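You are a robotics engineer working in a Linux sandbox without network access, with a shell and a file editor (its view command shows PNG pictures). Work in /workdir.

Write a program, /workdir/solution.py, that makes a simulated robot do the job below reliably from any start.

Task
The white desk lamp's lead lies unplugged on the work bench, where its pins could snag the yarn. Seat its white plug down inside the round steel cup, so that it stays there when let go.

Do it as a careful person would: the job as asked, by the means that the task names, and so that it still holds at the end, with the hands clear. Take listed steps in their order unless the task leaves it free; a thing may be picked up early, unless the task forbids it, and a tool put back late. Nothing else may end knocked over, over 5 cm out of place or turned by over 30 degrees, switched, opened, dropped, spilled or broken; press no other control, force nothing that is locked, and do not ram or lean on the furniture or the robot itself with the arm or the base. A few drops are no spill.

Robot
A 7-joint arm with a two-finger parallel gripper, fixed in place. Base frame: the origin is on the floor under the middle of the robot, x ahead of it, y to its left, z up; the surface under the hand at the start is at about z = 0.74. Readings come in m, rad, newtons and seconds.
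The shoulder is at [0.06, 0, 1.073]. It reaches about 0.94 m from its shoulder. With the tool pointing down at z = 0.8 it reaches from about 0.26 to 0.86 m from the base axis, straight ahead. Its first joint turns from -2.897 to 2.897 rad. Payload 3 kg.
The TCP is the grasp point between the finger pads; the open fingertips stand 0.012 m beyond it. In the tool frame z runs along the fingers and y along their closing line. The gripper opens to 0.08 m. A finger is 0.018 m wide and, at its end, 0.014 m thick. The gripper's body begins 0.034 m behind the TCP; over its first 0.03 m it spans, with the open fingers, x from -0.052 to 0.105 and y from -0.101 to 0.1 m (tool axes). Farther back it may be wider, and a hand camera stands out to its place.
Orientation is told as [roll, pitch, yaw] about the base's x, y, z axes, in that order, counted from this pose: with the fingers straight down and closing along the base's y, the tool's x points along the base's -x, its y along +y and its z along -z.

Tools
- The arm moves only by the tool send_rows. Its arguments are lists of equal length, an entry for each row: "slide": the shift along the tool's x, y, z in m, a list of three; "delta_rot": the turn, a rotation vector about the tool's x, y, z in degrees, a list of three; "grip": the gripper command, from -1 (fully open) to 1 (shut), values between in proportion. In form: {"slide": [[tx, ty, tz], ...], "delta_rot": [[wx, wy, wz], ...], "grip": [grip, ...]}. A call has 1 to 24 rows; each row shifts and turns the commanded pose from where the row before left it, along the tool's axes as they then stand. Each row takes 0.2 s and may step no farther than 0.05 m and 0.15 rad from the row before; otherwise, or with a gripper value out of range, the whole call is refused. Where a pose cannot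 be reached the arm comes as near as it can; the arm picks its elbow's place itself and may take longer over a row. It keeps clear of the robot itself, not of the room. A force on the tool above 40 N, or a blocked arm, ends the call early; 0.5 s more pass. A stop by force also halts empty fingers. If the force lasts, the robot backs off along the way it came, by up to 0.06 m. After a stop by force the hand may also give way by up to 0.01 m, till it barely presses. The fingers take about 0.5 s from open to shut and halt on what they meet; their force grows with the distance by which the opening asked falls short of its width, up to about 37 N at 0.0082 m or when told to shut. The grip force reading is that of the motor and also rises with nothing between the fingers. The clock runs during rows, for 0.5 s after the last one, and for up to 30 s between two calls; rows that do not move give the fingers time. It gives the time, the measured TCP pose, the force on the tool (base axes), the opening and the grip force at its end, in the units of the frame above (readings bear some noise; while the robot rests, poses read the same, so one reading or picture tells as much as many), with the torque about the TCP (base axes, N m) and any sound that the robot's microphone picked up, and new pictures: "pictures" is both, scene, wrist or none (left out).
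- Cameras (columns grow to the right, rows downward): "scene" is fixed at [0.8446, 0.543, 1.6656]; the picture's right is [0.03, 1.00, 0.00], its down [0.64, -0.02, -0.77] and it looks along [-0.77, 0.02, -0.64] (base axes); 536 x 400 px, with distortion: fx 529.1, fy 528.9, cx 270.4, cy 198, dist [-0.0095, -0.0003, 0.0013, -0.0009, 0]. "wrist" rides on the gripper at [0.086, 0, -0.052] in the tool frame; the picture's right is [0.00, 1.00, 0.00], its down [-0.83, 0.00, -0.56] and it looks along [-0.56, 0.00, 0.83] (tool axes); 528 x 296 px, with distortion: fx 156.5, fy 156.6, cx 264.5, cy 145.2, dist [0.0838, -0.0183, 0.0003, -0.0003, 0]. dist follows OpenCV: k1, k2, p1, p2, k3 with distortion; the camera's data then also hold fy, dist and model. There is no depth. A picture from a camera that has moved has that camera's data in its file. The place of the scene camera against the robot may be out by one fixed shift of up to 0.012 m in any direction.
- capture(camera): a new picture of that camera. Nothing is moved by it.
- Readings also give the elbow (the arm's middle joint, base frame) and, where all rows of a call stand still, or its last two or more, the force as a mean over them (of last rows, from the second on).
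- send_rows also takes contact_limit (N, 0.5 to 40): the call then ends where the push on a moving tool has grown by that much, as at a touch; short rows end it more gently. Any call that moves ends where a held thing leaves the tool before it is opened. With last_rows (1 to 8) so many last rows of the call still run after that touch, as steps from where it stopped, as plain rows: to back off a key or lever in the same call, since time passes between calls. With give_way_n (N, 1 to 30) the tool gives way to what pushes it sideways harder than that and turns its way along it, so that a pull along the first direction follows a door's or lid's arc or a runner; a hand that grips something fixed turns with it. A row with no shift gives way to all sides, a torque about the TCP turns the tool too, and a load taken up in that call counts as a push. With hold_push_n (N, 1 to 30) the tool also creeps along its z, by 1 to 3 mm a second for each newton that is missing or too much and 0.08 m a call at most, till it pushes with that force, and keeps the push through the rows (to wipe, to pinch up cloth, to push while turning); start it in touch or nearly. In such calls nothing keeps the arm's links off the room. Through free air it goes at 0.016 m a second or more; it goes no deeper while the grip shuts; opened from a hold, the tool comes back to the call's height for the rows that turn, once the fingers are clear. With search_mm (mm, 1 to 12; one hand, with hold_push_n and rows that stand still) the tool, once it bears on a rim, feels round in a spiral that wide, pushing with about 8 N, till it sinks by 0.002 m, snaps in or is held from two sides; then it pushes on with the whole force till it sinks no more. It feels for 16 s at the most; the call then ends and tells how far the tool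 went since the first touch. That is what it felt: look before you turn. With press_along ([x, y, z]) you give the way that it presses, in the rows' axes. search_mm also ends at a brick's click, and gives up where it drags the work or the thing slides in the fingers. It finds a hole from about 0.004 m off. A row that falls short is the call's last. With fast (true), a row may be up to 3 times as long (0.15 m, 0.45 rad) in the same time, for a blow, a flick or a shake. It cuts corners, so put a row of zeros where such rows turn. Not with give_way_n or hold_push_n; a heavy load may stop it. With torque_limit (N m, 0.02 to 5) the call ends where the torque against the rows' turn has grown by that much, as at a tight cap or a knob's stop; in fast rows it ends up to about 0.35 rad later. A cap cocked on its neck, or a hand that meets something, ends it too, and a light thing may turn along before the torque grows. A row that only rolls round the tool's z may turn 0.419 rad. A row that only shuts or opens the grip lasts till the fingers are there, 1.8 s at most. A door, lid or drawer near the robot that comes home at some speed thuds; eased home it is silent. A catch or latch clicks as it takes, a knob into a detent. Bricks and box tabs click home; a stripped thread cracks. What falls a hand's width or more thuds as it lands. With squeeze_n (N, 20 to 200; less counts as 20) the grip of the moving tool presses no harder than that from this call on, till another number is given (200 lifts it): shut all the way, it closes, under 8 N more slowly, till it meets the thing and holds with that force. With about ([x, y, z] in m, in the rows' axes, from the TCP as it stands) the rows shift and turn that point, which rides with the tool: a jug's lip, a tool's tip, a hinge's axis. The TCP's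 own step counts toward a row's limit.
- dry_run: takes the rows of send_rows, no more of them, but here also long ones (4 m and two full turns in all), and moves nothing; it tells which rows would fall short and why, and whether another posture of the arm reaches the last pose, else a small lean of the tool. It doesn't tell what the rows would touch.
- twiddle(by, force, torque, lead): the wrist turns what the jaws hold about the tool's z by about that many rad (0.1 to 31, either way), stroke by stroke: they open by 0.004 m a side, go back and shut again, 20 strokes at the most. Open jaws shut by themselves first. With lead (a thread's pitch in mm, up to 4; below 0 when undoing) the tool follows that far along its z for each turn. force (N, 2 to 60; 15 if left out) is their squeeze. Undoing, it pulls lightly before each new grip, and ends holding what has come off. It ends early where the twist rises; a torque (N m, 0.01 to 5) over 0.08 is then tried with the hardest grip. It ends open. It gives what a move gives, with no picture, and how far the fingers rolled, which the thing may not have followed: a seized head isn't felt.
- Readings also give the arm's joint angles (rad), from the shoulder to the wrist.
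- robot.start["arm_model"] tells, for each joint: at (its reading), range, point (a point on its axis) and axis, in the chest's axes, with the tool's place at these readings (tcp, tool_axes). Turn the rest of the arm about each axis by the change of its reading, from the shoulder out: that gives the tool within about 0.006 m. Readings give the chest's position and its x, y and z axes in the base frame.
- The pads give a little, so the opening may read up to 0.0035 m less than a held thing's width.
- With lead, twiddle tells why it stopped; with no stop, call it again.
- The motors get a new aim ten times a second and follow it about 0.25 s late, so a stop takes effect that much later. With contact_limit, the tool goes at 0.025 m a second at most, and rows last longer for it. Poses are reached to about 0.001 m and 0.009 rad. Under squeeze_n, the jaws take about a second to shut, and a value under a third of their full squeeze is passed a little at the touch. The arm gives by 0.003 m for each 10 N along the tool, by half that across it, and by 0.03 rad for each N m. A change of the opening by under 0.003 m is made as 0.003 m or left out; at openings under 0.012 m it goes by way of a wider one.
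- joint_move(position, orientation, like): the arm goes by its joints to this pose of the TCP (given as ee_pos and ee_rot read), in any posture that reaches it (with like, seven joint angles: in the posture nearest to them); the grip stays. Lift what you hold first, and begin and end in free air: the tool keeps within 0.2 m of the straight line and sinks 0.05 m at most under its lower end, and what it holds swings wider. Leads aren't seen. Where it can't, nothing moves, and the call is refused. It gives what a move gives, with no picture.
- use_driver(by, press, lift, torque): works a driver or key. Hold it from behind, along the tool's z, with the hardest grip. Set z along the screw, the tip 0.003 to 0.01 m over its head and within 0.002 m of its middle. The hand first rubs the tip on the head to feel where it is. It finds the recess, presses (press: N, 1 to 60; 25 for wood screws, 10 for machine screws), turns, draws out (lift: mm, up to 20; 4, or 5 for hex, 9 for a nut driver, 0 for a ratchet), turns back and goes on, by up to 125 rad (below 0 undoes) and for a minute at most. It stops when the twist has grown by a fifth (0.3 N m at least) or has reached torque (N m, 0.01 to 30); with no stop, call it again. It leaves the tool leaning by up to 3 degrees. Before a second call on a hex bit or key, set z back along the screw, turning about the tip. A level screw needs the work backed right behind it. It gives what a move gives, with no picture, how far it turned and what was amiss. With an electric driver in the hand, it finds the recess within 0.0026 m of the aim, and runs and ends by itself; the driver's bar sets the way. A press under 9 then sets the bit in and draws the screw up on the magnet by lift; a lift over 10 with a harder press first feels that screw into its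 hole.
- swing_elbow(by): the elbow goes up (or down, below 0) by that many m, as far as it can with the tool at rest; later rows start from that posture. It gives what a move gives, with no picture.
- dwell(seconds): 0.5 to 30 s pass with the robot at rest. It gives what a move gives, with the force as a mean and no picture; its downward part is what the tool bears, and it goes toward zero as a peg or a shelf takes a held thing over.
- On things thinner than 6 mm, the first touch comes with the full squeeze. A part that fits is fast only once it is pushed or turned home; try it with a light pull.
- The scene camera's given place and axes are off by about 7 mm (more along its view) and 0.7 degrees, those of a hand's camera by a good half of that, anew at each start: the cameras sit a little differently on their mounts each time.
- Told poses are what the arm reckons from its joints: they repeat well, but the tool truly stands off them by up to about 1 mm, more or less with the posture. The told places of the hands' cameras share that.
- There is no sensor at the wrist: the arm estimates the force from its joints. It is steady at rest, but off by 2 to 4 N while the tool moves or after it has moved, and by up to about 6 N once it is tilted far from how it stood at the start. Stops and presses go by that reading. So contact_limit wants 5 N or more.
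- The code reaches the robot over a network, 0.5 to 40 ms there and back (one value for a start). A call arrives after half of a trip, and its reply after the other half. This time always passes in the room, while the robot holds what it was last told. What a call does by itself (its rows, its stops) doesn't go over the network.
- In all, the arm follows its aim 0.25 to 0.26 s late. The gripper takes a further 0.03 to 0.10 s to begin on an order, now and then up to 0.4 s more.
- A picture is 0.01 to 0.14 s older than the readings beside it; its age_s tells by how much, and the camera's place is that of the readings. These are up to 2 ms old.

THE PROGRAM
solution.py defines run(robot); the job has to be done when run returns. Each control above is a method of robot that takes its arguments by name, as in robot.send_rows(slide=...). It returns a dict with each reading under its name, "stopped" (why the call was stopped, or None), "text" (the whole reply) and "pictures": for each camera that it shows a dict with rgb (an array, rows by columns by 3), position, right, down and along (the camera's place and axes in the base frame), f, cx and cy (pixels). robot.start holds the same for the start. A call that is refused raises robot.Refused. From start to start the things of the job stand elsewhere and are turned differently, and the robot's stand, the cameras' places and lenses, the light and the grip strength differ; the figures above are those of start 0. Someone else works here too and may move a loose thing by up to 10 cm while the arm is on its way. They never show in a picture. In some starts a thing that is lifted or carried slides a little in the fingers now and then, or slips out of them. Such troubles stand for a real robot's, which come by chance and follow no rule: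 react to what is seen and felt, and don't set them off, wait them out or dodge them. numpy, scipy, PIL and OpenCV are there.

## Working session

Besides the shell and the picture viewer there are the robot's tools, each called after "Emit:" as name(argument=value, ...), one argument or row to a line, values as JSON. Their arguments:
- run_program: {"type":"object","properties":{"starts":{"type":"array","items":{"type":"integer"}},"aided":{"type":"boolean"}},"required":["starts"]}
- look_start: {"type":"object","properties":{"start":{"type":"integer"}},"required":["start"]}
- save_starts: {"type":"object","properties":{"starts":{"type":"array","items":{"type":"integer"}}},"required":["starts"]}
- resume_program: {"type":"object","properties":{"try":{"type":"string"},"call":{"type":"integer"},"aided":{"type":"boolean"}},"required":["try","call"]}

Start 0 reads:
time_s: 0.0
ee_pos: [-0.1996, 0.3591, 1.1497]
ee_rot: [0.002, -0.002, 0.0]
wrist_force: [0.0, 0.0, 0.0]
ft_torque: [0.0, 0.0, 0.0]
grip_width: 0.0802
gripper_force: 0.0
joint angles: [1.073, -0.661, 0.904, 2.224, 0.51, 1.391, 1.759]
elbow: [-0.0699, -0.104, 1.3542]
chest position: [-0.0001, -0.0002, 1.073]
chest axes: [[1.0, 0.0, 0.0], [0.0, 1.0, 0.0], [0.0, 0.0, 1.0]]
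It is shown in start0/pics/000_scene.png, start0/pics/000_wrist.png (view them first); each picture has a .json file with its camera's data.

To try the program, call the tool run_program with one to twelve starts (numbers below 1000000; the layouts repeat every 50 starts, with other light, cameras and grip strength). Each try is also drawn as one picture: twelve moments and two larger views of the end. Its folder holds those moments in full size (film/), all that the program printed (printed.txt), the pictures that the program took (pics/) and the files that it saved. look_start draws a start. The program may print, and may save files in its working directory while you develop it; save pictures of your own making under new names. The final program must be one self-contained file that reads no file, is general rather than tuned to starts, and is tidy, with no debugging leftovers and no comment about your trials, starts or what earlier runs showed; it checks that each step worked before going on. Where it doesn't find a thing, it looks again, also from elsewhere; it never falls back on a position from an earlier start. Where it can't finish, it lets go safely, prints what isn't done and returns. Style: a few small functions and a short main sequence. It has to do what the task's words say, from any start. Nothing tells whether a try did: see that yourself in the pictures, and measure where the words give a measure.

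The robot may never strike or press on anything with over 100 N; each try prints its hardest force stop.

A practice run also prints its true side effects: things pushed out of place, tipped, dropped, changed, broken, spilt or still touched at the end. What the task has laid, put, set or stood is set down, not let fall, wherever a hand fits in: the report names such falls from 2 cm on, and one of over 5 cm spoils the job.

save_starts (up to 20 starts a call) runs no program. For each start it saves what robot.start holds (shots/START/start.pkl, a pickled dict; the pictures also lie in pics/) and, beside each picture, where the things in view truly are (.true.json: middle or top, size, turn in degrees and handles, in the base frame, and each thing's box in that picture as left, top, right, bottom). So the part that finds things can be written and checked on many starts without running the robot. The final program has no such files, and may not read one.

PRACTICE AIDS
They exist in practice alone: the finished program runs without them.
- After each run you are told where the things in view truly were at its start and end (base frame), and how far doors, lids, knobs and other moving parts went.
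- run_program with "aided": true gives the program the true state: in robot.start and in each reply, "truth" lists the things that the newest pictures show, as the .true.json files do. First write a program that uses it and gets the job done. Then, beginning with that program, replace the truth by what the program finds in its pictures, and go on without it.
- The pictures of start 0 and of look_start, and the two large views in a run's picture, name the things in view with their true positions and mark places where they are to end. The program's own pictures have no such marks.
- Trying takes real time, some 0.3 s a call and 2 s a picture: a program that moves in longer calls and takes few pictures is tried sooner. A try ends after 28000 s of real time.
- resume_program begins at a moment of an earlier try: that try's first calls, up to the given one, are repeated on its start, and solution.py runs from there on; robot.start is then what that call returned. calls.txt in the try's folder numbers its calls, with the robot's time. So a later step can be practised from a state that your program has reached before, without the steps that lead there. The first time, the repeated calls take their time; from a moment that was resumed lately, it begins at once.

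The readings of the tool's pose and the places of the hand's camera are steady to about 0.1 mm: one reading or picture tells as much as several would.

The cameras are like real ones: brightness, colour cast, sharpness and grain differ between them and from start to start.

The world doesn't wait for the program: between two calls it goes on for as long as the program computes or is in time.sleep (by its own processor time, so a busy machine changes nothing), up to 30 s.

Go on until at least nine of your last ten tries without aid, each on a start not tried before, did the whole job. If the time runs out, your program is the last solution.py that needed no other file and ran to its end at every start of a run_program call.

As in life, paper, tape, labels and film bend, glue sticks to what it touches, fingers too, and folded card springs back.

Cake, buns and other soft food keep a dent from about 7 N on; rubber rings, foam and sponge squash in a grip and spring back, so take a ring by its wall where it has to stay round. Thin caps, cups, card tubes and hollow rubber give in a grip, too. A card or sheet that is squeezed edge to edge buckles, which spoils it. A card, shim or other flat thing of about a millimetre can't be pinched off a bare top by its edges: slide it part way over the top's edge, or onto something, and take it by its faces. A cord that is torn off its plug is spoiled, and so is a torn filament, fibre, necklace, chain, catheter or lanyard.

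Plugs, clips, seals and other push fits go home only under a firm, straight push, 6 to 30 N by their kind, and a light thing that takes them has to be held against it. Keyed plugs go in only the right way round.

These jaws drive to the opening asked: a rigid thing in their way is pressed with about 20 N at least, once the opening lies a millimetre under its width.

```bash
cd /workdir; ls -laR . | head -50; cat start0/pics/*.json; nproc; free -g; python3 -c "import cv2, scipy, numpy; print(cv2.__version__, scipy.__version__, numpy.__version__)"
```

```text
.:
total 16
drwxr-xr-x  4 agent agent 4096 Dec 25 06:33 .
drwxr-xr-x 22 root  root  4096 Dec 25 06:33 ..
drwxr-xr-x  2 agent agent 4096 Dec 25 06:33 pics
drwxr-xr-x  3 agent agent 4096 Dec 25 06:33 start0

./pics:
total 8
drwxr-xr-x 2 agent agent 4096 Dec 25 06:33 .
drwxr-xr-x 4 agent agent 4096 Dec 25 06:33 ..

./start0:
total 12
drwxr-xr-x 3 agent agent 4096 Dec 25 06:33 .
drwxr-xr-x 4 agent agent 4096 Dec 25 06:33 ..
drwxr-xr-x 2 agent agent 4096 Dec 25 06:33 pics

./start0/pics:
total 504
drwxr-xr-x 2 agent agent   4096 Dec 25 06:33 .
drwxr-xr-x 3 agent agent   4096 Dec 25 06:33 ..
-rw-r--r-- 1 agent agent    274 Jan  1  1970 000_scene.json
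-rw-r--r-- 1 agent agent 297712 Jan  1  1970 000_scene.png
-rw-r--r-- 1 agent agent    273 Jan  1  1970 000_wrist.json
-rw-r--r-- 1 agent agent 198311 Jan  1  1970 000_wrist.png
{"position": [0.8446, 0.543, 1.6656], "right": [0.0262, 0.9997, 0.0], "down": [0.6432, -0.0168, -0.7655], "along": [-0.7653, 0.02, -0.6434], "f": 529.1, "cx": 270.4, "cy": 198.0, "fy": 528.9, "dist": [-0.0095, -0.0003, 0.0013, -0.0009, 0], "model": "radial", "age_s": 0.032}{"position": [-0.2867, 0.358, 1.2018], "right": [0.0001, 1.0, 0.0013], "down": [0.8262, -0.0009, 0.5633], "along": [0.5633, 0.001, -0.8262], "f": 156.5, "cx": 264.5, "cy": 145.2, "fy": 156.6, "dist": [0.0838, -0.0183, 0.0003, -0.0003, 0], "model": "radial", "age_s": 0.023}2
               total        used        free      shared  buff/cache   available
Mem:               3           0           3           0           0           3
Swap:              0           0           0
4.12.0 1.16.1 2.3.5
```

View /workdir/start0/pics/000_scene.png

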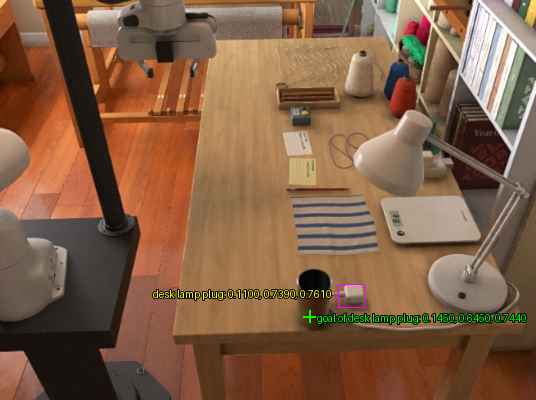

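View /workdir/start0/pics/000_wrist.png

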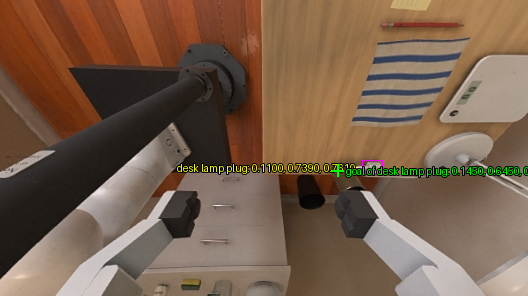

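Emit:
save_starts(
  starts=[0,1,2,3,4,5,6,7,8,9,10,11,12,13,14,15,16,17,18,19],
)

```text
shots/0: start.pkl, pics/000_scene.true.json, pics/000_wrist.true.json
shots/1: start.pkl, pics/000_scene.true.json, pics/000_wrist.true.json
shots/2: start.pkl, pics/000_scene.true.json, pics/000_wrist.true.json
shots/3: start.pkl, pics/000_scene.true.json, pics/000_wrist.true.json
shots/4: start.pkl, pics/000_scene.true.json, pics/000_wrist.true.json
shots/5: start.pkl, pics/000_scene.true.json, pics/000_wrist.true.json
shots/6: start.pkl, pics/000_scene.true.json, pics/000_wrist.true.json
shots/7: start.pkl, pics/000_scene.true.json, pics/000_wrist.true.json
shots/8: start.pkl, pics/000_scene.true.json, pics/000_wrist.true.json
shots/9: start.pkl, pics/000_scene.true.json, pics/000_wrist.true.json
shots/10: start.pkl, pics/000_scene.true.json, pics/000_wrist.true.json
shots/11: start.pkl, pics/000_scene.true.json, pics/000_wrist.true.json
shots/12: start.pkl, pics/000_scene.true.json, pics/000_wrist.true.json
shots/13: start.pkl, pics/000_scene.true.json, pics/000_wrist.true.json
shots/14: start.pkl, pics/000_scene.true.json, pics/000_wrist.true.json
shots/15: start.pkl, pics/000_scene.true.json, pics/000_wrist.true.json
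shots/16: start.pkl, pics/000_scene.true.json, pics/000_wrist.true.json
shots/17: start.pkl, pics/000_scene.true.json, pics/000_wrist.true.json
shots/18: start.pkl, pics/000_scene.true.json, pics/000_wrist.true.json
shots/19: start.pkl, pics/000_scene.true.json, pics/000_wrist.true.json
```

Emit:
look_start(
  start=1,
)

```text
time_s: 0.0
ee_pos: [-0.0741, 0.4479, 1.1331]
ee_rot: [0.0, 0.0, 0.0]
wrist_force: [0.0, 0.0, 0.0]
ft_torque: [0.0, 0.0, 0.0]
grip_width: 0.0799
gripper_force: 0.0
joint angles: [1.187, -0.347, 0.602, 2.211, 0.206, 1.229, 1.691]
elbow: [-0.0, -0.023, 1.3932]
chest position: [-0.0003, 0.0001, 1.073]
chest axes: [[1.0, 0.0, 0.0], [0.0, 1.0, 0.0], [0.0, 0.0, 1.0]]
pictures: runs/002_start1/pics/000_scene.png, runs/002_start1/pics/000_wrist.png
```

```bash
cd /workdir; cat shots/0/pics/*.true.json; echo; python3 -c "
import pickle,numpy as np
s=pickle.load(open('shots/0/start.pkl','rb'))
for k,v in s.items():
    if k=='pictures':
        for c,p in v.items(): print(c,{a:(b if a!='rgb' else b.shape) for a,b in p.items()})
    else: print(k,v)
"; ls shots/0/pics
```

```text
{"time_s": 0.0, "things": [{"name": "desk lamp plug", "centre": [0.11, 0.739, 0.761], "size": [0.036, 0.04, 0.043], "yaw": 1.0, "tilt": 4, "foot_top_z": [0.739, 0.784], "box": [338, 284, 364, 307]}, {"name": "steel cup", "top": [0.145, 0.645, 0.744], "size": [0.045, 0.045], "yaw": -174.0}]}{"time_s": 0.0, "things": [{"name": "desk lamp plug", "centre": [0.11, 0.739, 0.761], "size": [0.036, 0.04, 0.043], "yaw": 1.0, "tilt": 4, "foot_top_z": [0.739, 0.784], "box": [362, 160, 382, 173]}, {"name": "steel cup", "top": [0.145, 0.645, 0.744], "size": [0.045, 0.045], "yaw": -174.0}]}
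stopped None
text time_s: 0.0
ee_pos: [-0.1996, 0.3591, 1.1497]
ee_rot: [0.002, -0.002, 0.0]
wrist_force: [0.0, 0.0, 0.0]
ft_torque: [0.0, 0.0, 0.0]
grip_width: 0.0802
gripper_force: 0.0
joint angles: [1.073, -0.661, 0.904, 2.224, 0.51, 1.391, 1.759]
elbow: [-0.0699, -0.104, 1.3542]
chest position: [-0.0001, -0.0002, 1.073]
chest axes: [[1.0, 0.0, 0.0], [0.0, 1.0, 0.0], [0.0, 0.0, 1.0]]
time_s 0.0
ee_pos [-0.1996, 0.3591, 1.1497]
ee_rot [0.002, -0.002, 0.0]
wrist_force [0.0, 0.0, 0.0]
ft_torque [0.0, 0.0, 0.0]
grip_width 0.0802
gripper_force 0.0
joint angles [1.073, -0.661, 0.904, 2.224, 0.51, 1.391, 1.759]
elbow [-0.0699, -0.104, 1.3542]
chest position [-0.0001, -0.0002, 1.073]
chest axes [[1.0, 0.0, 0.0], [0.0, 1.0, 0.0], [0.0, 0.0, 1.0]]
scene {'position': array([0.8446, 0.543 , 1.6656]), 'right': array([0.0262, 0.9997, 0.    ]), 'down': array([ 0.6432, -0.0168, -0.7655]), 'along': array([-0.7653,  0.02  , -0.6434]), 'f': 529.1, 'cx': 270.4, 'cy': 198.0, 'fy': 528.9, 'dist': array([-0.0095, -0.0003,  0.0013, -0.0009,  0.    ]), 'model': 'radial', 'age_s': 0.032, 'rgb': (400, 536, 3)}
wrist {'position': array([-0.2867,  0.358 ,  1.2018]), 'right': array([1.0e-04, 1.0e+00, 1.3e-03]), 'down': array([ 0.8262, -0.0009,  0.5633]), 'along': array([ 0.5633,  0.001 , -0.8262]), 'f': 156.5, 'cx': 264.5, 'cy': 145.2, 'fy': 156.6, 'dist': array([ 0.0838, -0.0183,  0.0003, -0.0003,  0.    ]), 'model': 'radial', 'age_s': 0.023, 'rgb': (296, 528, 3)}
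arm_model {'at': [1.07268, -0.66078, 0.90321, 2.22303, 0.51051, 1.39103, 1.75964], 'range': [[-2.86234, 2.86234], [-1.72788, 1.72788], [-2.86234, 2.86234], [0.10472, 3.03687], [-2.86234, 2.86234], [-0.57596, 3.12414], [-3.64774, 2.07694]], 'point': [[0.06, 0.0, 0.0], [0.06, 0.0, 0.0], [-0.0327, -0.1704, 0.2495], [-0.0703, -0.104, 0.2808], [-0.1833, 0.2722, 0.2836], [-0.1833, 0.2722, 0.2836], [-0.1998, 0.3588, 0.1767]], 'axis': [[0.0, 0.0, 1.0], [-0.8785, 0.4778, 0.0], [-0.2932, -0.5391, 0.7896], [-0.8401, -0.2489, -0.4819], [-0.1847, 0.9667, -0.1772], [-0.9822, -0.1879, -0.0012], [0.0009, 0.0017, -1.0]], 'slides': [False, False, False, False, False, False, False], 'tcp': [-0.1997, 0.359, 0.0767], 'tool_axes': [[-1.0, -0.0002, -0.0009], [-0.0002, 1.0, 0.0017], [0.0009, 0.0017, -1.0]]}
000_scene.json
000_scene.png
000_scene.true.json
000_wrist.json
000_wrist.png
000_wrist.true.json
```

```bash
cd /workdir; mkdir -p tmp; python3 -c "
import cv2,numpy as np
for b in range(0,20,12):
  ims=[cv2.imread(f'shots/{i}/pics/000_scene.png') for i in range(b,min(20,b+12))]
  for i,im in enumerate(ims): cv2.putText(im,str(i+b),(5,25),0,0.9,(0,255,0),2)
  while len(ims)%4: ims.append(ims[0]*0)
  cv2.imwrite(f'tmp/m{b}.png',np.vstack([np.hstack(ims[i:i+4]) for i in range(0,len(ims),4)]))
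"
```

```text
(no output)
```

View /workdir/tmp/m0.png

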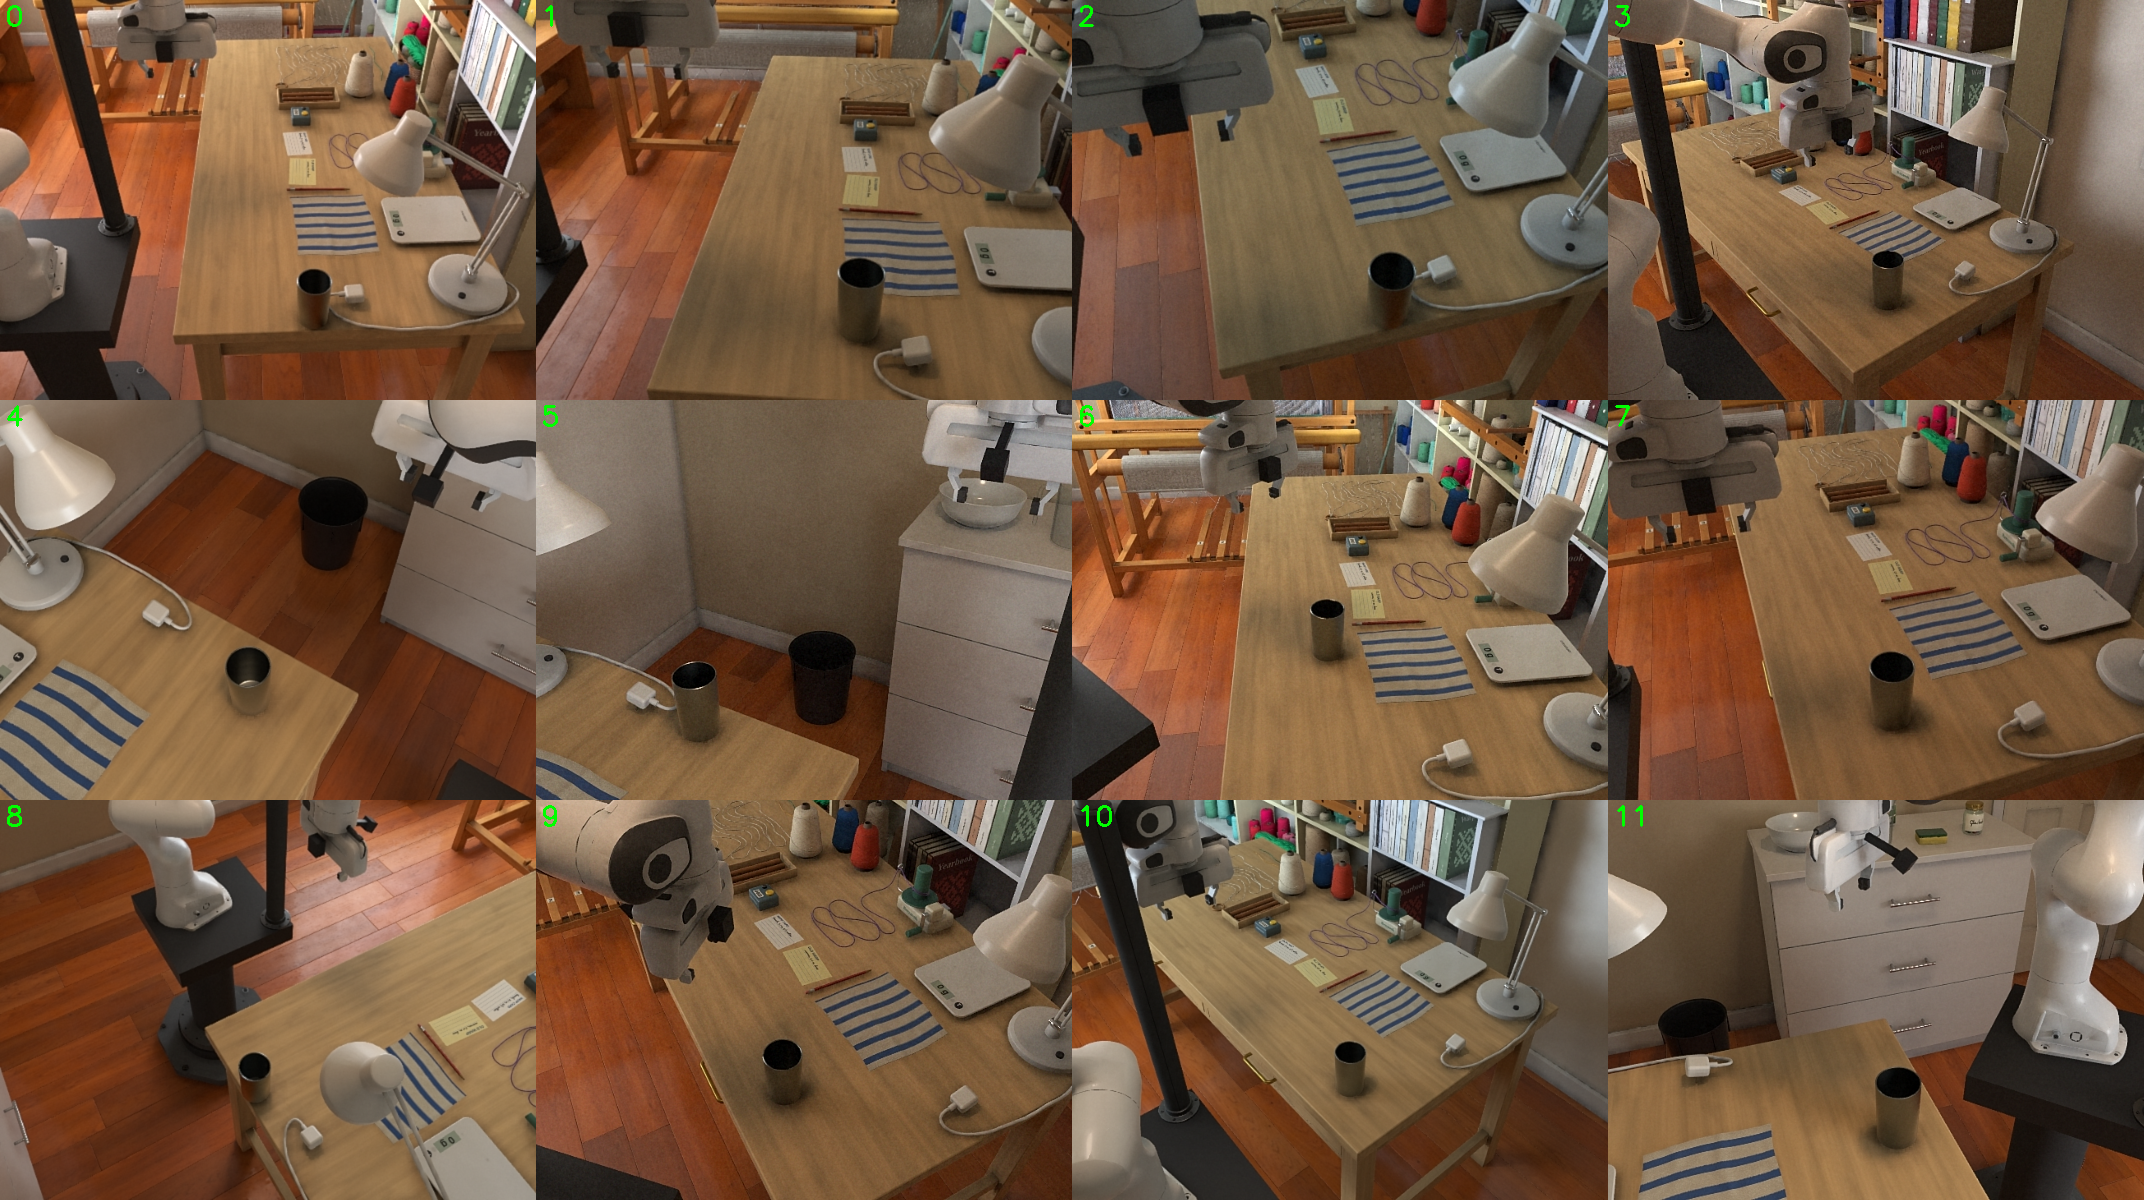

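View /workdir/tmp/m12.png

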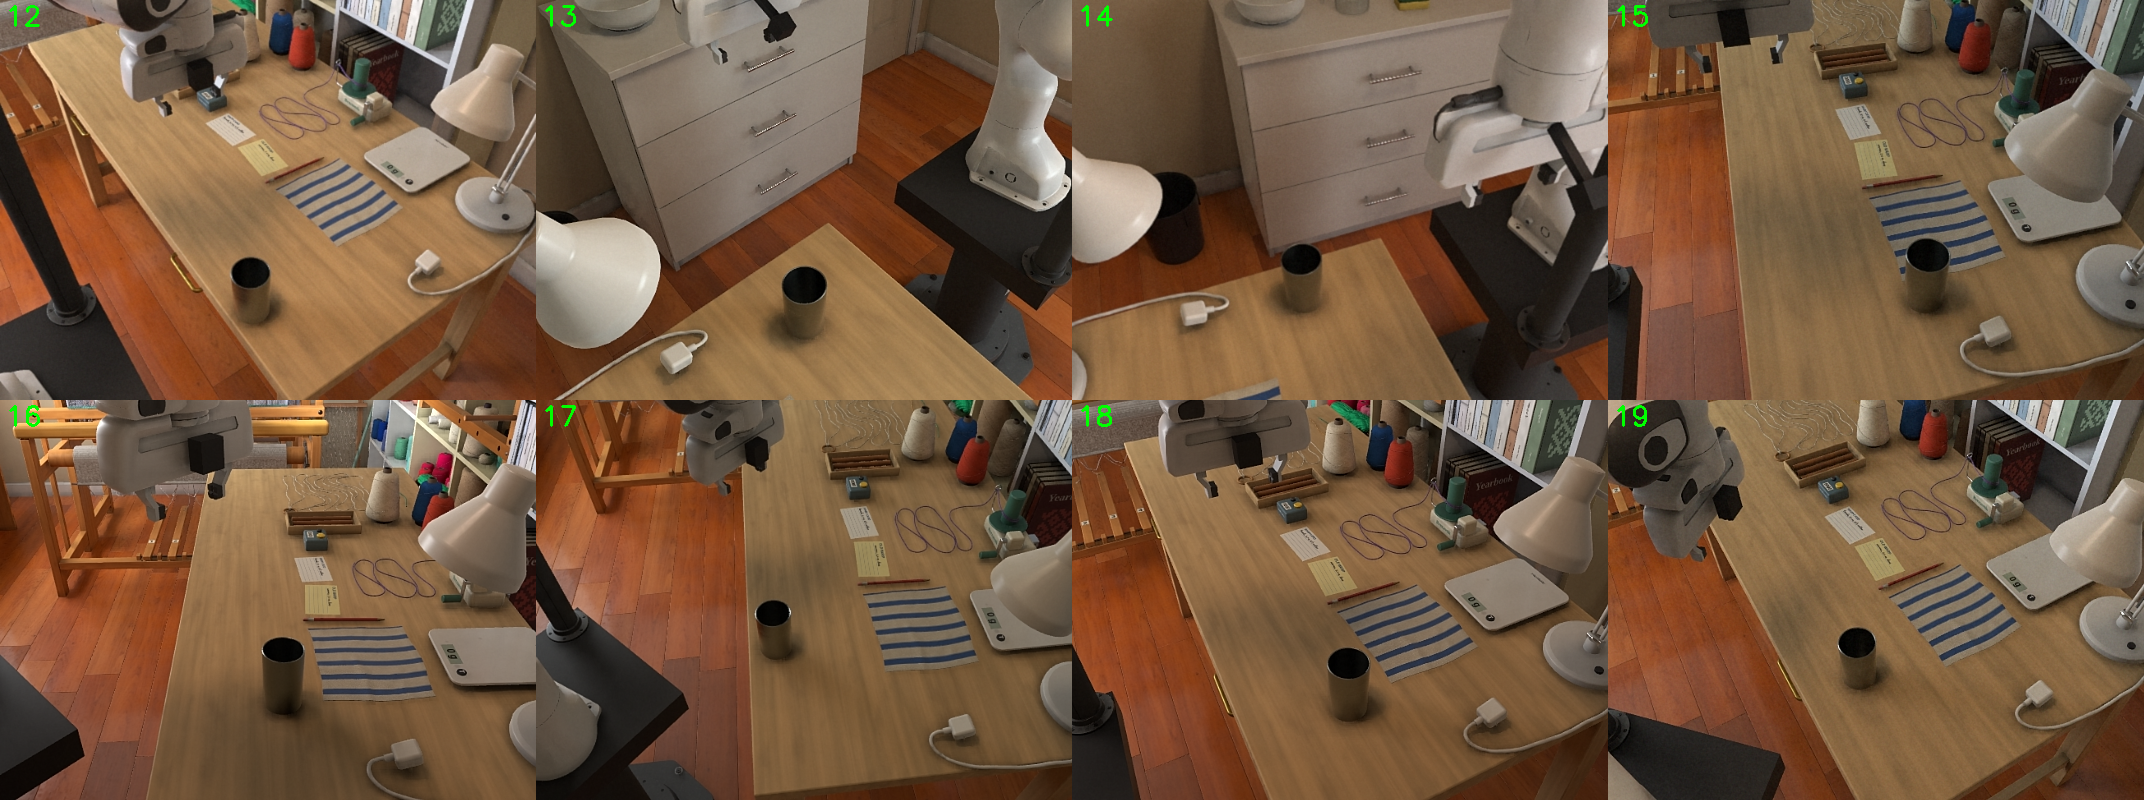

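Emit:
save_starts(
  starts=[20,21,22,23,24,25,26,27,28,29],
)

```text
shots/20: start.pkl, pics/000_scene.true.json, pics/000_wrist.true.json
shots/21: start.pkl, pics/000_scene.true.json, pics/000_wrist.true.json
shots/22: start.pkl, pics/000_scene.true.json, pics/000_wrist.true.json
shots/23: start.pkl, pics/000_scene.true.json, pics/000_wrist.true.json
shots/24: start.pkl, pics/000_scene.true.json, pics/000_wrist.true.json
shots/25: start.pkl, pics/000_scene.true.json, pics/000_wrist.true.json
shots/26: start.pkl, pics/000_scene.true.json, pics/000_wrist.true.json
shots/27: start.pkl, pics/000_scene.true.json, pics/000_wrist.true.json
shots/28: start.pkl, pics/000_scene.true.json, pics/000_wrist.true.json
shots/29: start.pkl, pics/000_scene.true.json, pics/000_wrist.true.json
```

```bash
cd /workdir; python3 -c "
import pickle,json,numpy as np
np.set_printoptions(precision=3,suppress=True)
for i in range(30):
    s=pickle.load(open(f'shots/{i}/start.pkl','rb'))
    t={}
    for c in ('wrist','scene'):
      for th in json.load(open(f'shots/{i}/pics/000_{c}.true.json'))['things']: t[th['name']]=th
    p=t.get('desk lamp plug');c=t.get('steel cup')
    print(i,p and (p['centre'],p['size'],p['yaw'],p.get('tilt')),c and (c['top'],c['size']),s['ee_pos'],s['ee_rot'][2],s['pictures']['scene']['position'],s['pictures']['scene']['f'], [k for k in t if k not in('desk lamp plug','steel cup')])
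"
```

```text
0 ([0.11, 0.739, 0.761], [0.036, 0.04, 0.043], 1.0, 4) ([0.145, 0.645, 0.744], [0.045, 0.045]) [-0.1996, 0.3591, 1.1497] 0.0 [0.845 0.543 1.666] 529.1 []
1 ([0.06, 0.834, 0.761], [0.036, 0.04, 0.043], 2.0, 15) ([-0.007, 0.749, 0.744], [0.045, 0.045]) [-0.0741, 0.4479, 1.1331] 0.0 [0.591 0.701 1.363] 529.1 []Traceback (most recent call last):
  File "<string>", line 10, in <module>
    print(i,p and (p['centre'],p['size'],p['yaw'],p.get('tilt')),c and (c['top'],c['size']),s['ee_pos'],s['ee_rot'][2],s['pictures']['scene']['position'],s['pictures']['scene']['f'], [k for k in t if k not in('desk lamp plug','steel cup')])
                                                                        ~^^^^^^^
KeyError: 'top'
```

```bash
cd /workdir; cat shots/2/pics/000_scene.true.json; echo; python3 -c "
import pickle,json,numpy as np
np.set_printoptions(precision=3,suppress=True)
for i in range(30):
    s=pickle.load(open(f'shots/{i}/start.pkl','rb'))
    t={}
    for c in ('wrist','scene'):
      for th in json.load(open(f'shots/{i}/pics/000_{c}.true.json'))['things']: t[th['name']]=th
    print(i,[[v for k,v in th.items() if k not in ('box','name')] for th in t.values()],s['ee_pos'],s['ee_rot'][2],s['joint angles'])
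"
```

```text
{"time_s": 0.0, "things": [{"name": "desk lamp plug", "centre": [0.11, 0.834, 0.761], "size": [0.036, 0.04, 0.043], "yaw": 2.0, "tilt": 15, "foot_top_z": [0.735, 0.787], "box": [349, 255, 385, 284]}, {"name": "steel cup", "centre": [0.148, 0.725, 0.798], "size": [0.07, 0.068, 0.115], "yaw": -165.0, "tilt": 0, "foot_top_z": [0.74, 0.855], "box": [295, 251, 344, 330]}]}
0 [[[0.11, 0.739, 0.761], [0.036, 0.04, 0.043], 1.0, 4, [0.739, 0.784]], [[0.145, 0.645, 0.744], [0.045, 0.045], -174.0]] [-0.1996, 0.3591, 1.1497] 0.0 [1.073, -0.661, 0.904, 2.224, 0.51, 1.391, 1.759]
1 [[[0.06, 0.834, 0.761], [0.036, 0.04, 0.043], 2.0, 15, [0.735, 0.787]], [[-0.007, 0.749, 0.744], [0.045, 0.045], -178.0]] [-0.0741, 0.4479, 1.1331] 0.0 [1.187, -0.347, 0.602, 2.211, 0.206, 1.229, 1.691]
2 [[[0.11, 0.834, 0.761], [0.036, 0.04, 0.043], 2.0, 15, [0.735, 0.787]], [[0.148, 0.725, 0.798], [0.07, 0.068, 0.115], -165.0, 0, [0.74, 0.855]]] [0.1215, 0.4809, 1.1407] 0.001 [1.278, -0.237, 0.152, 2.149, 0.038, 1.225, 1.412]
3 [[[0.11, 0.734, 0.761], [0.036, 0.04, 0.043], 2.0, 15, [0.735, 0.787]], [[0.056, 0.536, 0.798], [0.07, 0.068, 0.115], -136.0, 0, [0.74, 0.855]]] [-0.0295, 0.4535, 1.0936] 0.0 [0.89, -0.401, 0.798, 2.3, 0.312, 1.148, 1.515]
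4 [[[0.11, 0.784, 0.761], [0.036, 0.04, 0.043], 2.0, 15, [0.735, 0.787]], [[0.074, 0.552, 0.798], [0.07, 0.068, 0.115], -1.0, 0, [0.74, 0.855]]] [0.304, 0.4002, 1.1156] 0.0 [1.021, -0.269, 0.003, 2.248, 0.0, 1.162, 1.023]
5 [[[0.11, 0.784, 0.761], [0.036, 0.04, 0.043], 2.0, 15, [0.735, 0.787]], [[0.115, 0.661, 0.744], [0.045, 0.045], 4.0]] [0.2869, 0.2813, 1.155] 0.0 [1.234, -0.654, -0.272, 2.445, -0.169, 1.339, 1.054]
6 [[[0.632, 0.477, 0.761], [0.036, 0.04, 0.043], -43.0, 15, [0.735, 0.787]], [[0.283, 0.564, 0.798], [0.07, 0.068, 0.115], 84.0, 0, [0.74, 0.855]], [[0.24, 0.771, 0.74], [[0.229, 0.844, 0.74], [0.171, 0.795, 0.74], [0.252, 0.698, 0.74], [0.31, 0.747, 0.74]], 0.741, [[0.171, 0.795, 0.74], [0.252, 0.698, 0.74], [0.31, 0.747, 0.74], [0.229, 0.844, 0.74]], 1.0], [[0.329, 0.732, 0.744], [0.172, 0.008, 0.008], 43.0, 0, [0.74, 0.748]]] [0.1523, 0.519, 1.0719] 0.0 [1.382, -0.059, 0.012, 2.138, 0.002, 1.063, 1.395]
7 [[[0.16, 0.834, 0.761], [0.036, 0.04, 0.043], 2.0, 15, [0.735, 0.787]], [[0.067, 0.629, 0.798], [0.07, 0.068, 0.115], -5.0, 0, [0.74, 0.855]]] [-0.0258, 0.402, 1.0889] 0.0 [1.222, -0.496, 0.506, 2.459, 0.257, 1.136, 1.566]
8 [[[0.11, 0.784, 0.761], [0.036, 0.04, 0.043], 2.0, 15, [0.735, 0.787]], [[0.152, 0.613, 0.744], [0.045, 0.045], -81.0]] [-0.1814, 0.3682, 1.0869] 0.0 [0.932, -0.74, 1.037, 2.344, 0.648, 1.297, 1.625]
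9 [[[0.597, 0.513, 0.761], [0.036, 0.04, 0.043], -43.0, 15, [0.735, 0.787]], [[0.269, 0.45, 0.798], [0.07, 0.068, 0.115], 105.0, 0, [0.74, 0.855]]] [0.1532, 0.4372, 1.0727] 0.002 [1.339, -0.302, 0.021, 2.395, 0.007, 1.049, 1.354]
10 [[[0.11, 0.784, 0.761], [0.036, 0.04, 0.043], 2.0, 15, [0.735, 0.787]], [[0.03, 0.504, 0.744], [0.045, 0.045], -96.0]] [-0.2572, 0.3199, 1.1582] -0.002 [1.129, -0.7, 0.955, 2.175, 0.562, 1.445, 1.874]
11 [[[0.597, 0.442, 0.761], [0.036, 0.04, 0.043], -43.0, 15, [0.735, 0.787]], [[0.218, 0.398, 0.798], [0.07, 0.068, 0.115], 94.0, 0, [0.74, 0.855]]] [0.3776, 0.2445, 1.0719] 0.0 [0.649, -0.45, 0.005, 2.529, 0.003, 1.063, 0.653]
12 [[[0.16, 0.784, 0.761], [0.036, 0.04, 0.043], 2.0, 15, [0.735, 0.787]], [[0.036, 0.445, 0.798], [0.07, 0.068, 0.115], -11.0, 0, [0.74, 0.855]]] [-0.152, 0.461, 1.1013] 0.0 [1.642, -0.152, 0.344, 2.154, 0.056, 1.129, 1.958]
13 [[[0.11, 0.784, 0.761], [0.036, 0.04, 0.043], 2.0, 15, [0.735, 0.787]], [[0.039, 0.58, 0.798], [0.07, 0.068, 0.115], 93.0, 0, [0.74, 0.855]]] [0.2953, 0.4755, 1.1118] 0.0 [1.079, -0.08, 0.031, 2.056, 0.002, 1.164, 1.11]
14 [[[0.06, 0.734, 0.761], [0.036, 0.04, 0.043], 2.0, 15, [0.735, 0.787]]] [-0.1927, 0.363, 1.1737] 0.0 [1.283, -0.531, 0.728, 2.185, 0.354, 1.382, 1.871]
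15 [[[0.11, 0.784, 0.761], [0.036, 0.04, 0.043], 2.0, 15, [0.735, 0.787]], [[0.002, 0.702, 0.798], [0.07, 0.068, 0.115], -87.0, 0, [0.74, 0.855]]] [-0.1681, 0.4763, 1.1359] 0.0 [1.47, -0.115, 0.524, 2.016, 0.061, 1.225, 1.97]
16 [[[0.597, 0.513, 0.761], [0.036, 0.04, 0.043], -43.0, 15, [0.735, 0.787]], [[0.365, 0.492, 0.798], [0.07, 0.068, 0.115], -43.0, 0, [0.74, 0.855]]] [0.3285, 0.3523, 1.1432] 0.0 [0.888, -0.363, 0.028, 2.265, 0.01, 1.237, 0.909]
17 [[[0.632, 0.477, 0.761], [0.036, 0.04, 0.043], -43.0, 15, [0.735, 0.787]], [[0.235, 0.414, 0.798], [0.07, 0.068, 0.115], -80.0, 0, [0.74, 0.855]]] [0.1153, 0.4882, 1.0826] 0.0 [1.267, -0.18, 0.183, 2.241, 0.037, 1.077, 1.429]
18 [[[0.16, 0.784, 0.761], [0.036, 0.04, 0.043], 2.0, 15, [0.735, 0.787]], [[0.023, 0.583, 0.798], [0.07, 0.068, 0.115], 159.0, 0, [0.74, 0.855]]] [-0.1338, 0.493, 1.128] 0.0 [1.033, -0.143, 0.869, 2.025, 0.115, 1.211, 1.857]
19 [[[0.597, 0.442, 0.761], [0.036, 0.04, 0.043], -43.0, 15, [0.735, 0.787]], [[0.253, 0.407, 0.798], [0.07, 0.068, 0.115], 101.0, 0, [0.74, 0.855]]] [0.0392, 0.3921, 1.0894] 0.002 [1.173, -0.536, 0.405, 2.512, 0.225, 1.141, 1.431]
20 [[[0.11, 0.784, 0.761], [0.036, 0.04, 0.043], 2.0, 15, [0.735, 0.787]], [[0.113, 0.568, 0.744], [0.045, 0.045], 88.0]] [0.4318, 0.3558, 1.1462] 0.0 [0.728, -0.145, 0.033, 2.04, 0.005, 1.246, 0.759]
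21 [[[0.597, 0.512, 0.761], [0.036, 0.04, 0.043], -43.0, 15, [0.735, 0.787]], [[0.304, 0.516, 0.798], [0.07, 0.068, 0.115], -94.0, 0, [0.74, 0.855]]] [0.3138, 0.4592, 1.1728] -0.002 [1.059, -0.12, 0.007, 1.946, 0.002, 1.314, 1.066]
22 [[[0.11, 0.834, 0.761], [0.036, 0.04, 0.043], 2.0, 15, [0.735, 0.787]], [[0.006, 0.5, 0.744], [0.045, 0.045], -8.0]] [0.3515, 0.3346, 1.104] 0.002 [0.848, -0.34, 0.007, 2.347, 0.002, 1.133, 0.852]
23 [[[0.668, 0.442, 0.761], [0.036, 0.04, 0.043], -43.0, 15, [0.735, 0.787]], [[0.322, 0.53, 0.798], [0.07, 0.068, 0.115], -180.0, 0, [0.74, 0.855]]] [0.0662, 0.4325, 1.116] -0.002 [1.126, -0.414, 0.386, 2.351, 0.164, 1.183, 1.421]
24 [[[0.16, 0.834, 0.761], [0.036, 0.04, 0.043], 2.0, 15, [0.735, 0.787]], [[0.085, 0.493, 0.798], [0.07, 0.068, 0.115], -47.0, 0, [0.74, 0.855]]] [-0.0806, 0.4067, 1.1728] 0.0 [1.604, -0.424, 0.253, 2.231, 0.106, 1.325, 1.808]
25 [[[0.668, 0.442, 0.761], [0.036, 0.04, 0.043], -43.0, 15, [0.735, 0.787]], [[0.372, 0.509, 0.798], [0.07, 0.068, 0.115], 129.0, 0, [0.74, 0.855]]] [0.1061, 0.4362, 1.0845] 0.0 [1.264, -0.346, 0.187, 2.396, 0.073, 1.086, 1.407]
26 [[[0.16, 0.784, 0.761], [0.036, 0.04, 0.043], 2.0, 15, [0.735, 0.787]], [[0.065, 0.451, 0.798], [0.07, 0.068, 0.115], 23.0, 0, [0.74, 0.855]]] [-0.0502, 0.4075, 1.0692] 0.0 [1.293, -0.433, 0.504, 2.466, 0.234, 1.07, 1.644]
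27 [[[0.06, 0.784, 0.761], [0.036, 0.04, 0.043], 2.0, 15, [0.735, 0.787]]] [0.2841, 0.3152, 1.1738] -0.004 [1.028, -0.546, -0.061, 2.339, -0.031, 1.351, 0.986]
28 [[[0.11, 0.784, 0.761], [0.036, 0.04, 0.043], 2.0, 15, [0.735, 0.787]], [[0.023, 0.482, 0.798], [0.07, 0.068, 0.115], 144.0, 0, [0.74, 0.855]]] [0.1417, 0.4751, 1.1338] -0.002 [1.36, -0.237, 0.037, 2.169, 0.009, 1.21, 1.395]
29 [[[0.06, 0.734, 0.761], [0.036, 0.04, 0.043], 2.0, 15, [0.735, 0.787]], [[0.008, 0.605, 0.798], [0.07, 0.068, 0.115], 134.0, 0, [0.74, 0.855]]] [-0.0851, 0.3986, 1.1282] -0.007 [1.63, -0.429, 0.255, 2.349, 0.115, 1.213, 1.827]
```

```bash
cd /workdir; python3 -c "
import cv2,numpy as np,json
ims=[]
for i in [0,1,2,4,6,7,11,13,14,15,16,18]:
  im=cv2.imread(f'shots/{i}/pics/000_scene.png')
  b=[t for t in json.load(open(f'shots/{i}/pics/000_scene.true.json'))['things'] if 'plug' in t['name']][0]['box']
  c=((b[0]+b[2])/2,(b[1]+b[3])/2)
  ims.append(cv2.resize(cv2.getRectSubPix(im,(90,70),c),None,fx=5,fy=5,interpolation=cv2.INTER_CUBIC))
cv2.imwrite('tmp/z.png',np.vstack([np.hstack(ims[i:i+4]) for i in range(0,len(ims),4)]))
"
```

```text
(no output)
```

View /workdir/tmp/z.png

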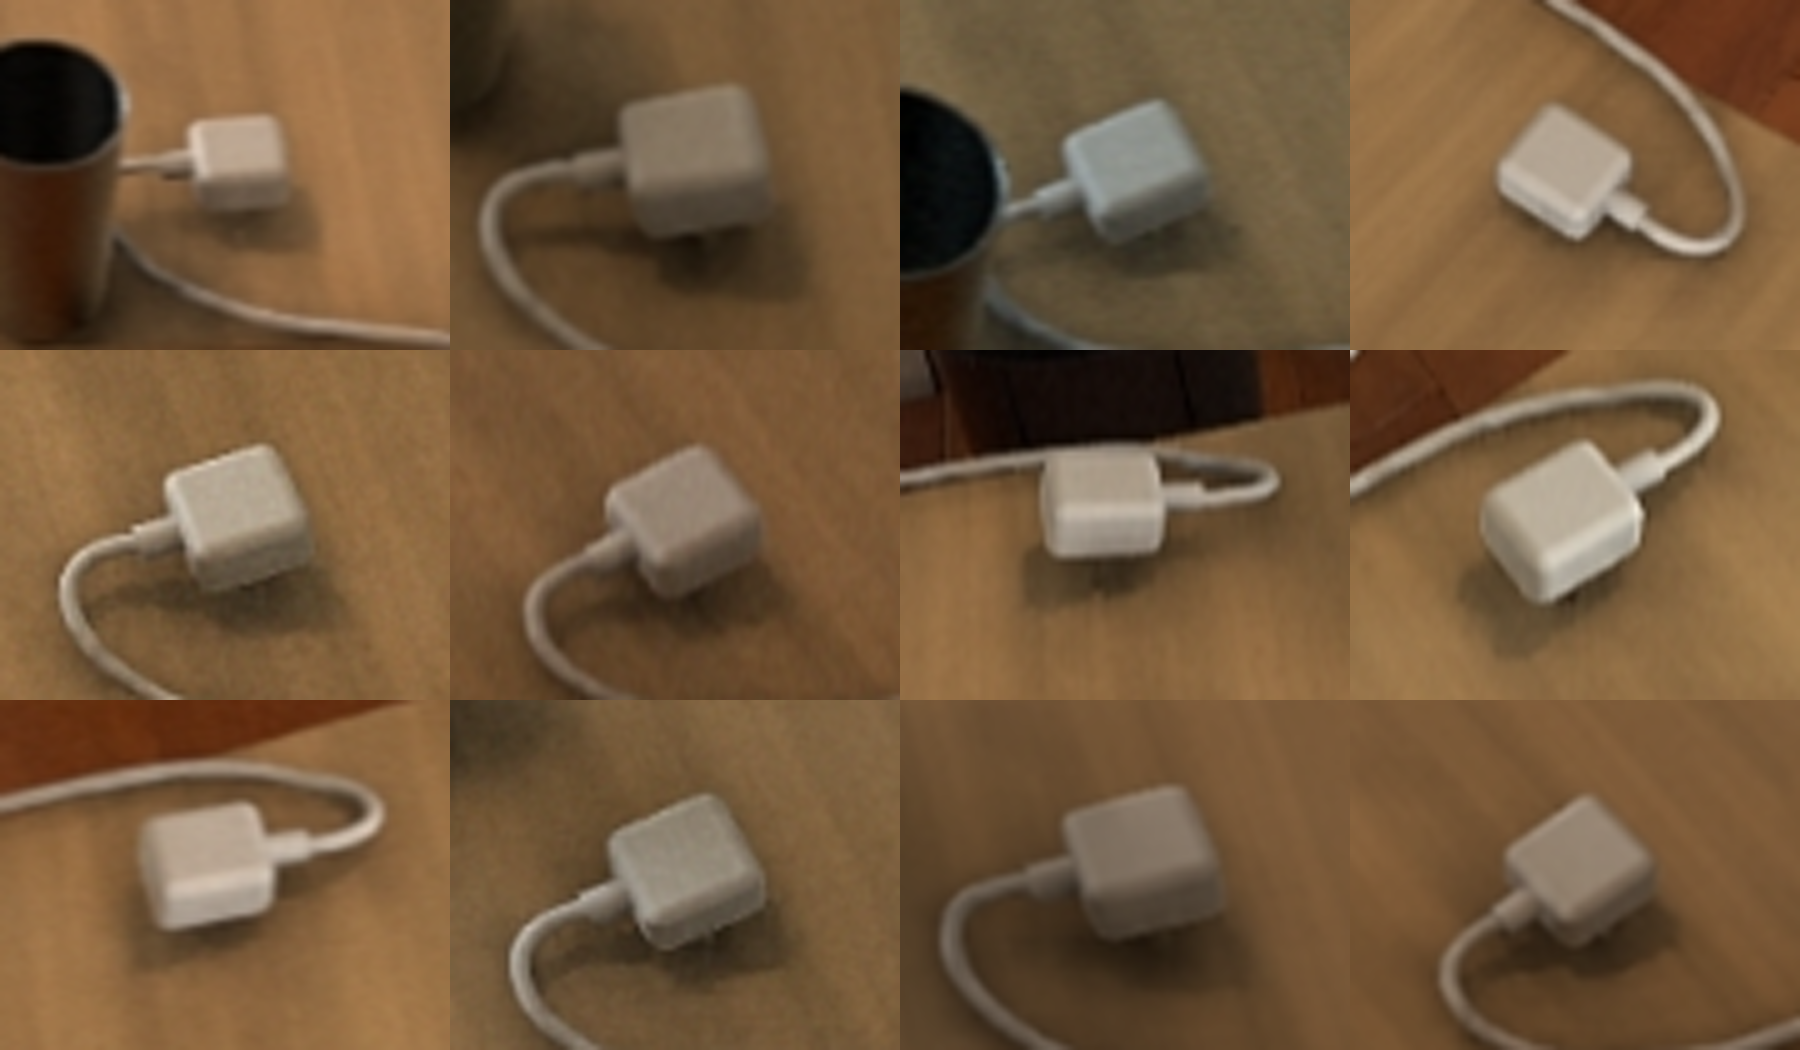

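```bash
cd /workdir; cat > lib.py <<'E'
import pickle,json,numpy as np,cv2
np.set_printoptions(precision=4,suppress=True,linewidth=160)
def load(i): return pickle.load(open(f'/workdir/shots/{i}/start.pkl','rb'))
def truth(i):
    t={}
    for c in ('wrist','scene'):
        for th in json.load(open(f'/workdir/shots/{i}/pics/000_{c}.true.json'))['things']: t[th['name']]=th
    return t
def pic(path):
    d=json.load(open(path[:-4]+'.json'))
    d={k:(np.array(v,float) if isinstance(v,list) else v) for k,v in d.items()}
    d['rgb']=cv2.imread(path)[...,::-1].copy()
    return d
def proj(c,P):
    P=np.asarray(P,float)-c['position']
    z=P@c['along']; x=P@c['right']/z; y=P@c['down']/z
    k1,k2,p1,p2,k3=c['dist']; r=np.minimum(x*x+y*y,4.0)
    s=1+k1*r+k2*r*r+k3*r**3
    u=x*s+2*p1*x*y+p2*(r+2*x*x); v=y*s+p1*(r+2*y*y)+2*p2*x*y
    o=np.stack([c['f']*u+c['cx'],c['fy']*v+c['cy']],-1)
    o[z<0]=-1e4
    return o
def ray(c,uv):
    K=np.array([[c['f'],0,c['cx']],[0,c['fy'],c['cy']],[0,0,1]])
    n=cv2.undistortPointsIter(np.array(uv,float).reshape(-1,1,2),K,np.array(c['dist'],float),None,None,(3,50,1e-9)).reshape(-1,2)
    d=n[:,:1]*c['right']+n[:,1:]*c['down']+c['along']
    return d/np.linalg.norm(d,axis=1,keepdims=True)
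def onz(c,uv,z):
    d=ray(c,uv); return c['position']+d*((z-c['position'][2])/d[:,2:])
def tri(obs):
    A=np.zeros((3,3));b=np.zeros(3)
    for o,d in obs:
        M=np.eye(3)-np.outer(d,d);A+=M;b+=M@o
    return np.linalg.solve(A,b)
def top(c,x0,x1,y0,y1,z,res):
    X,Y=np.meshgrid(np.arange(x0,x1,res),np.arange(y1,y0,-res))
    uv=proj(c,np.stack([X,Y,X*0+z],-1)).astype(np.float32)
    return cv2.remap(c['rgb'],uv[...,0],uv[...,1],cv2.INTER_CUBIC)
E
python3 -c "
from lib import *
ims=[]
for i in [0,3,10,12,8,4,9,19]:
  im=top(load(i)['pictures']['scene'],-0.3,0.9,0.1,1.3,0.742,0.0024)[...,::-1].copy()
  for k in range(0,13):
    p=int(k*0.1/0.0024); cv2.line(im,(p,0),(p,6),(0,255,0));cv2.line(im,(0,p),(6,p),(0,255,0))
    cv2.putText(im,'%.1f'%(k*.1-.3),(p,16),0,.3,(0,255,0));cv2.putText(im,'%.1f'%(1.3-k*.1),(8,p),0,.3,(0,255,0))
  cv2.putText(im,str(i),(450,480),0,1,(0,255,0),2)
  ims.append(im)
cv2.imwrite('tmp/z.png',np.vstack([np.hstack(ims[i:i+4]) for i in range(0,len(ims),4)]))
"
```

```text
(no output)
```

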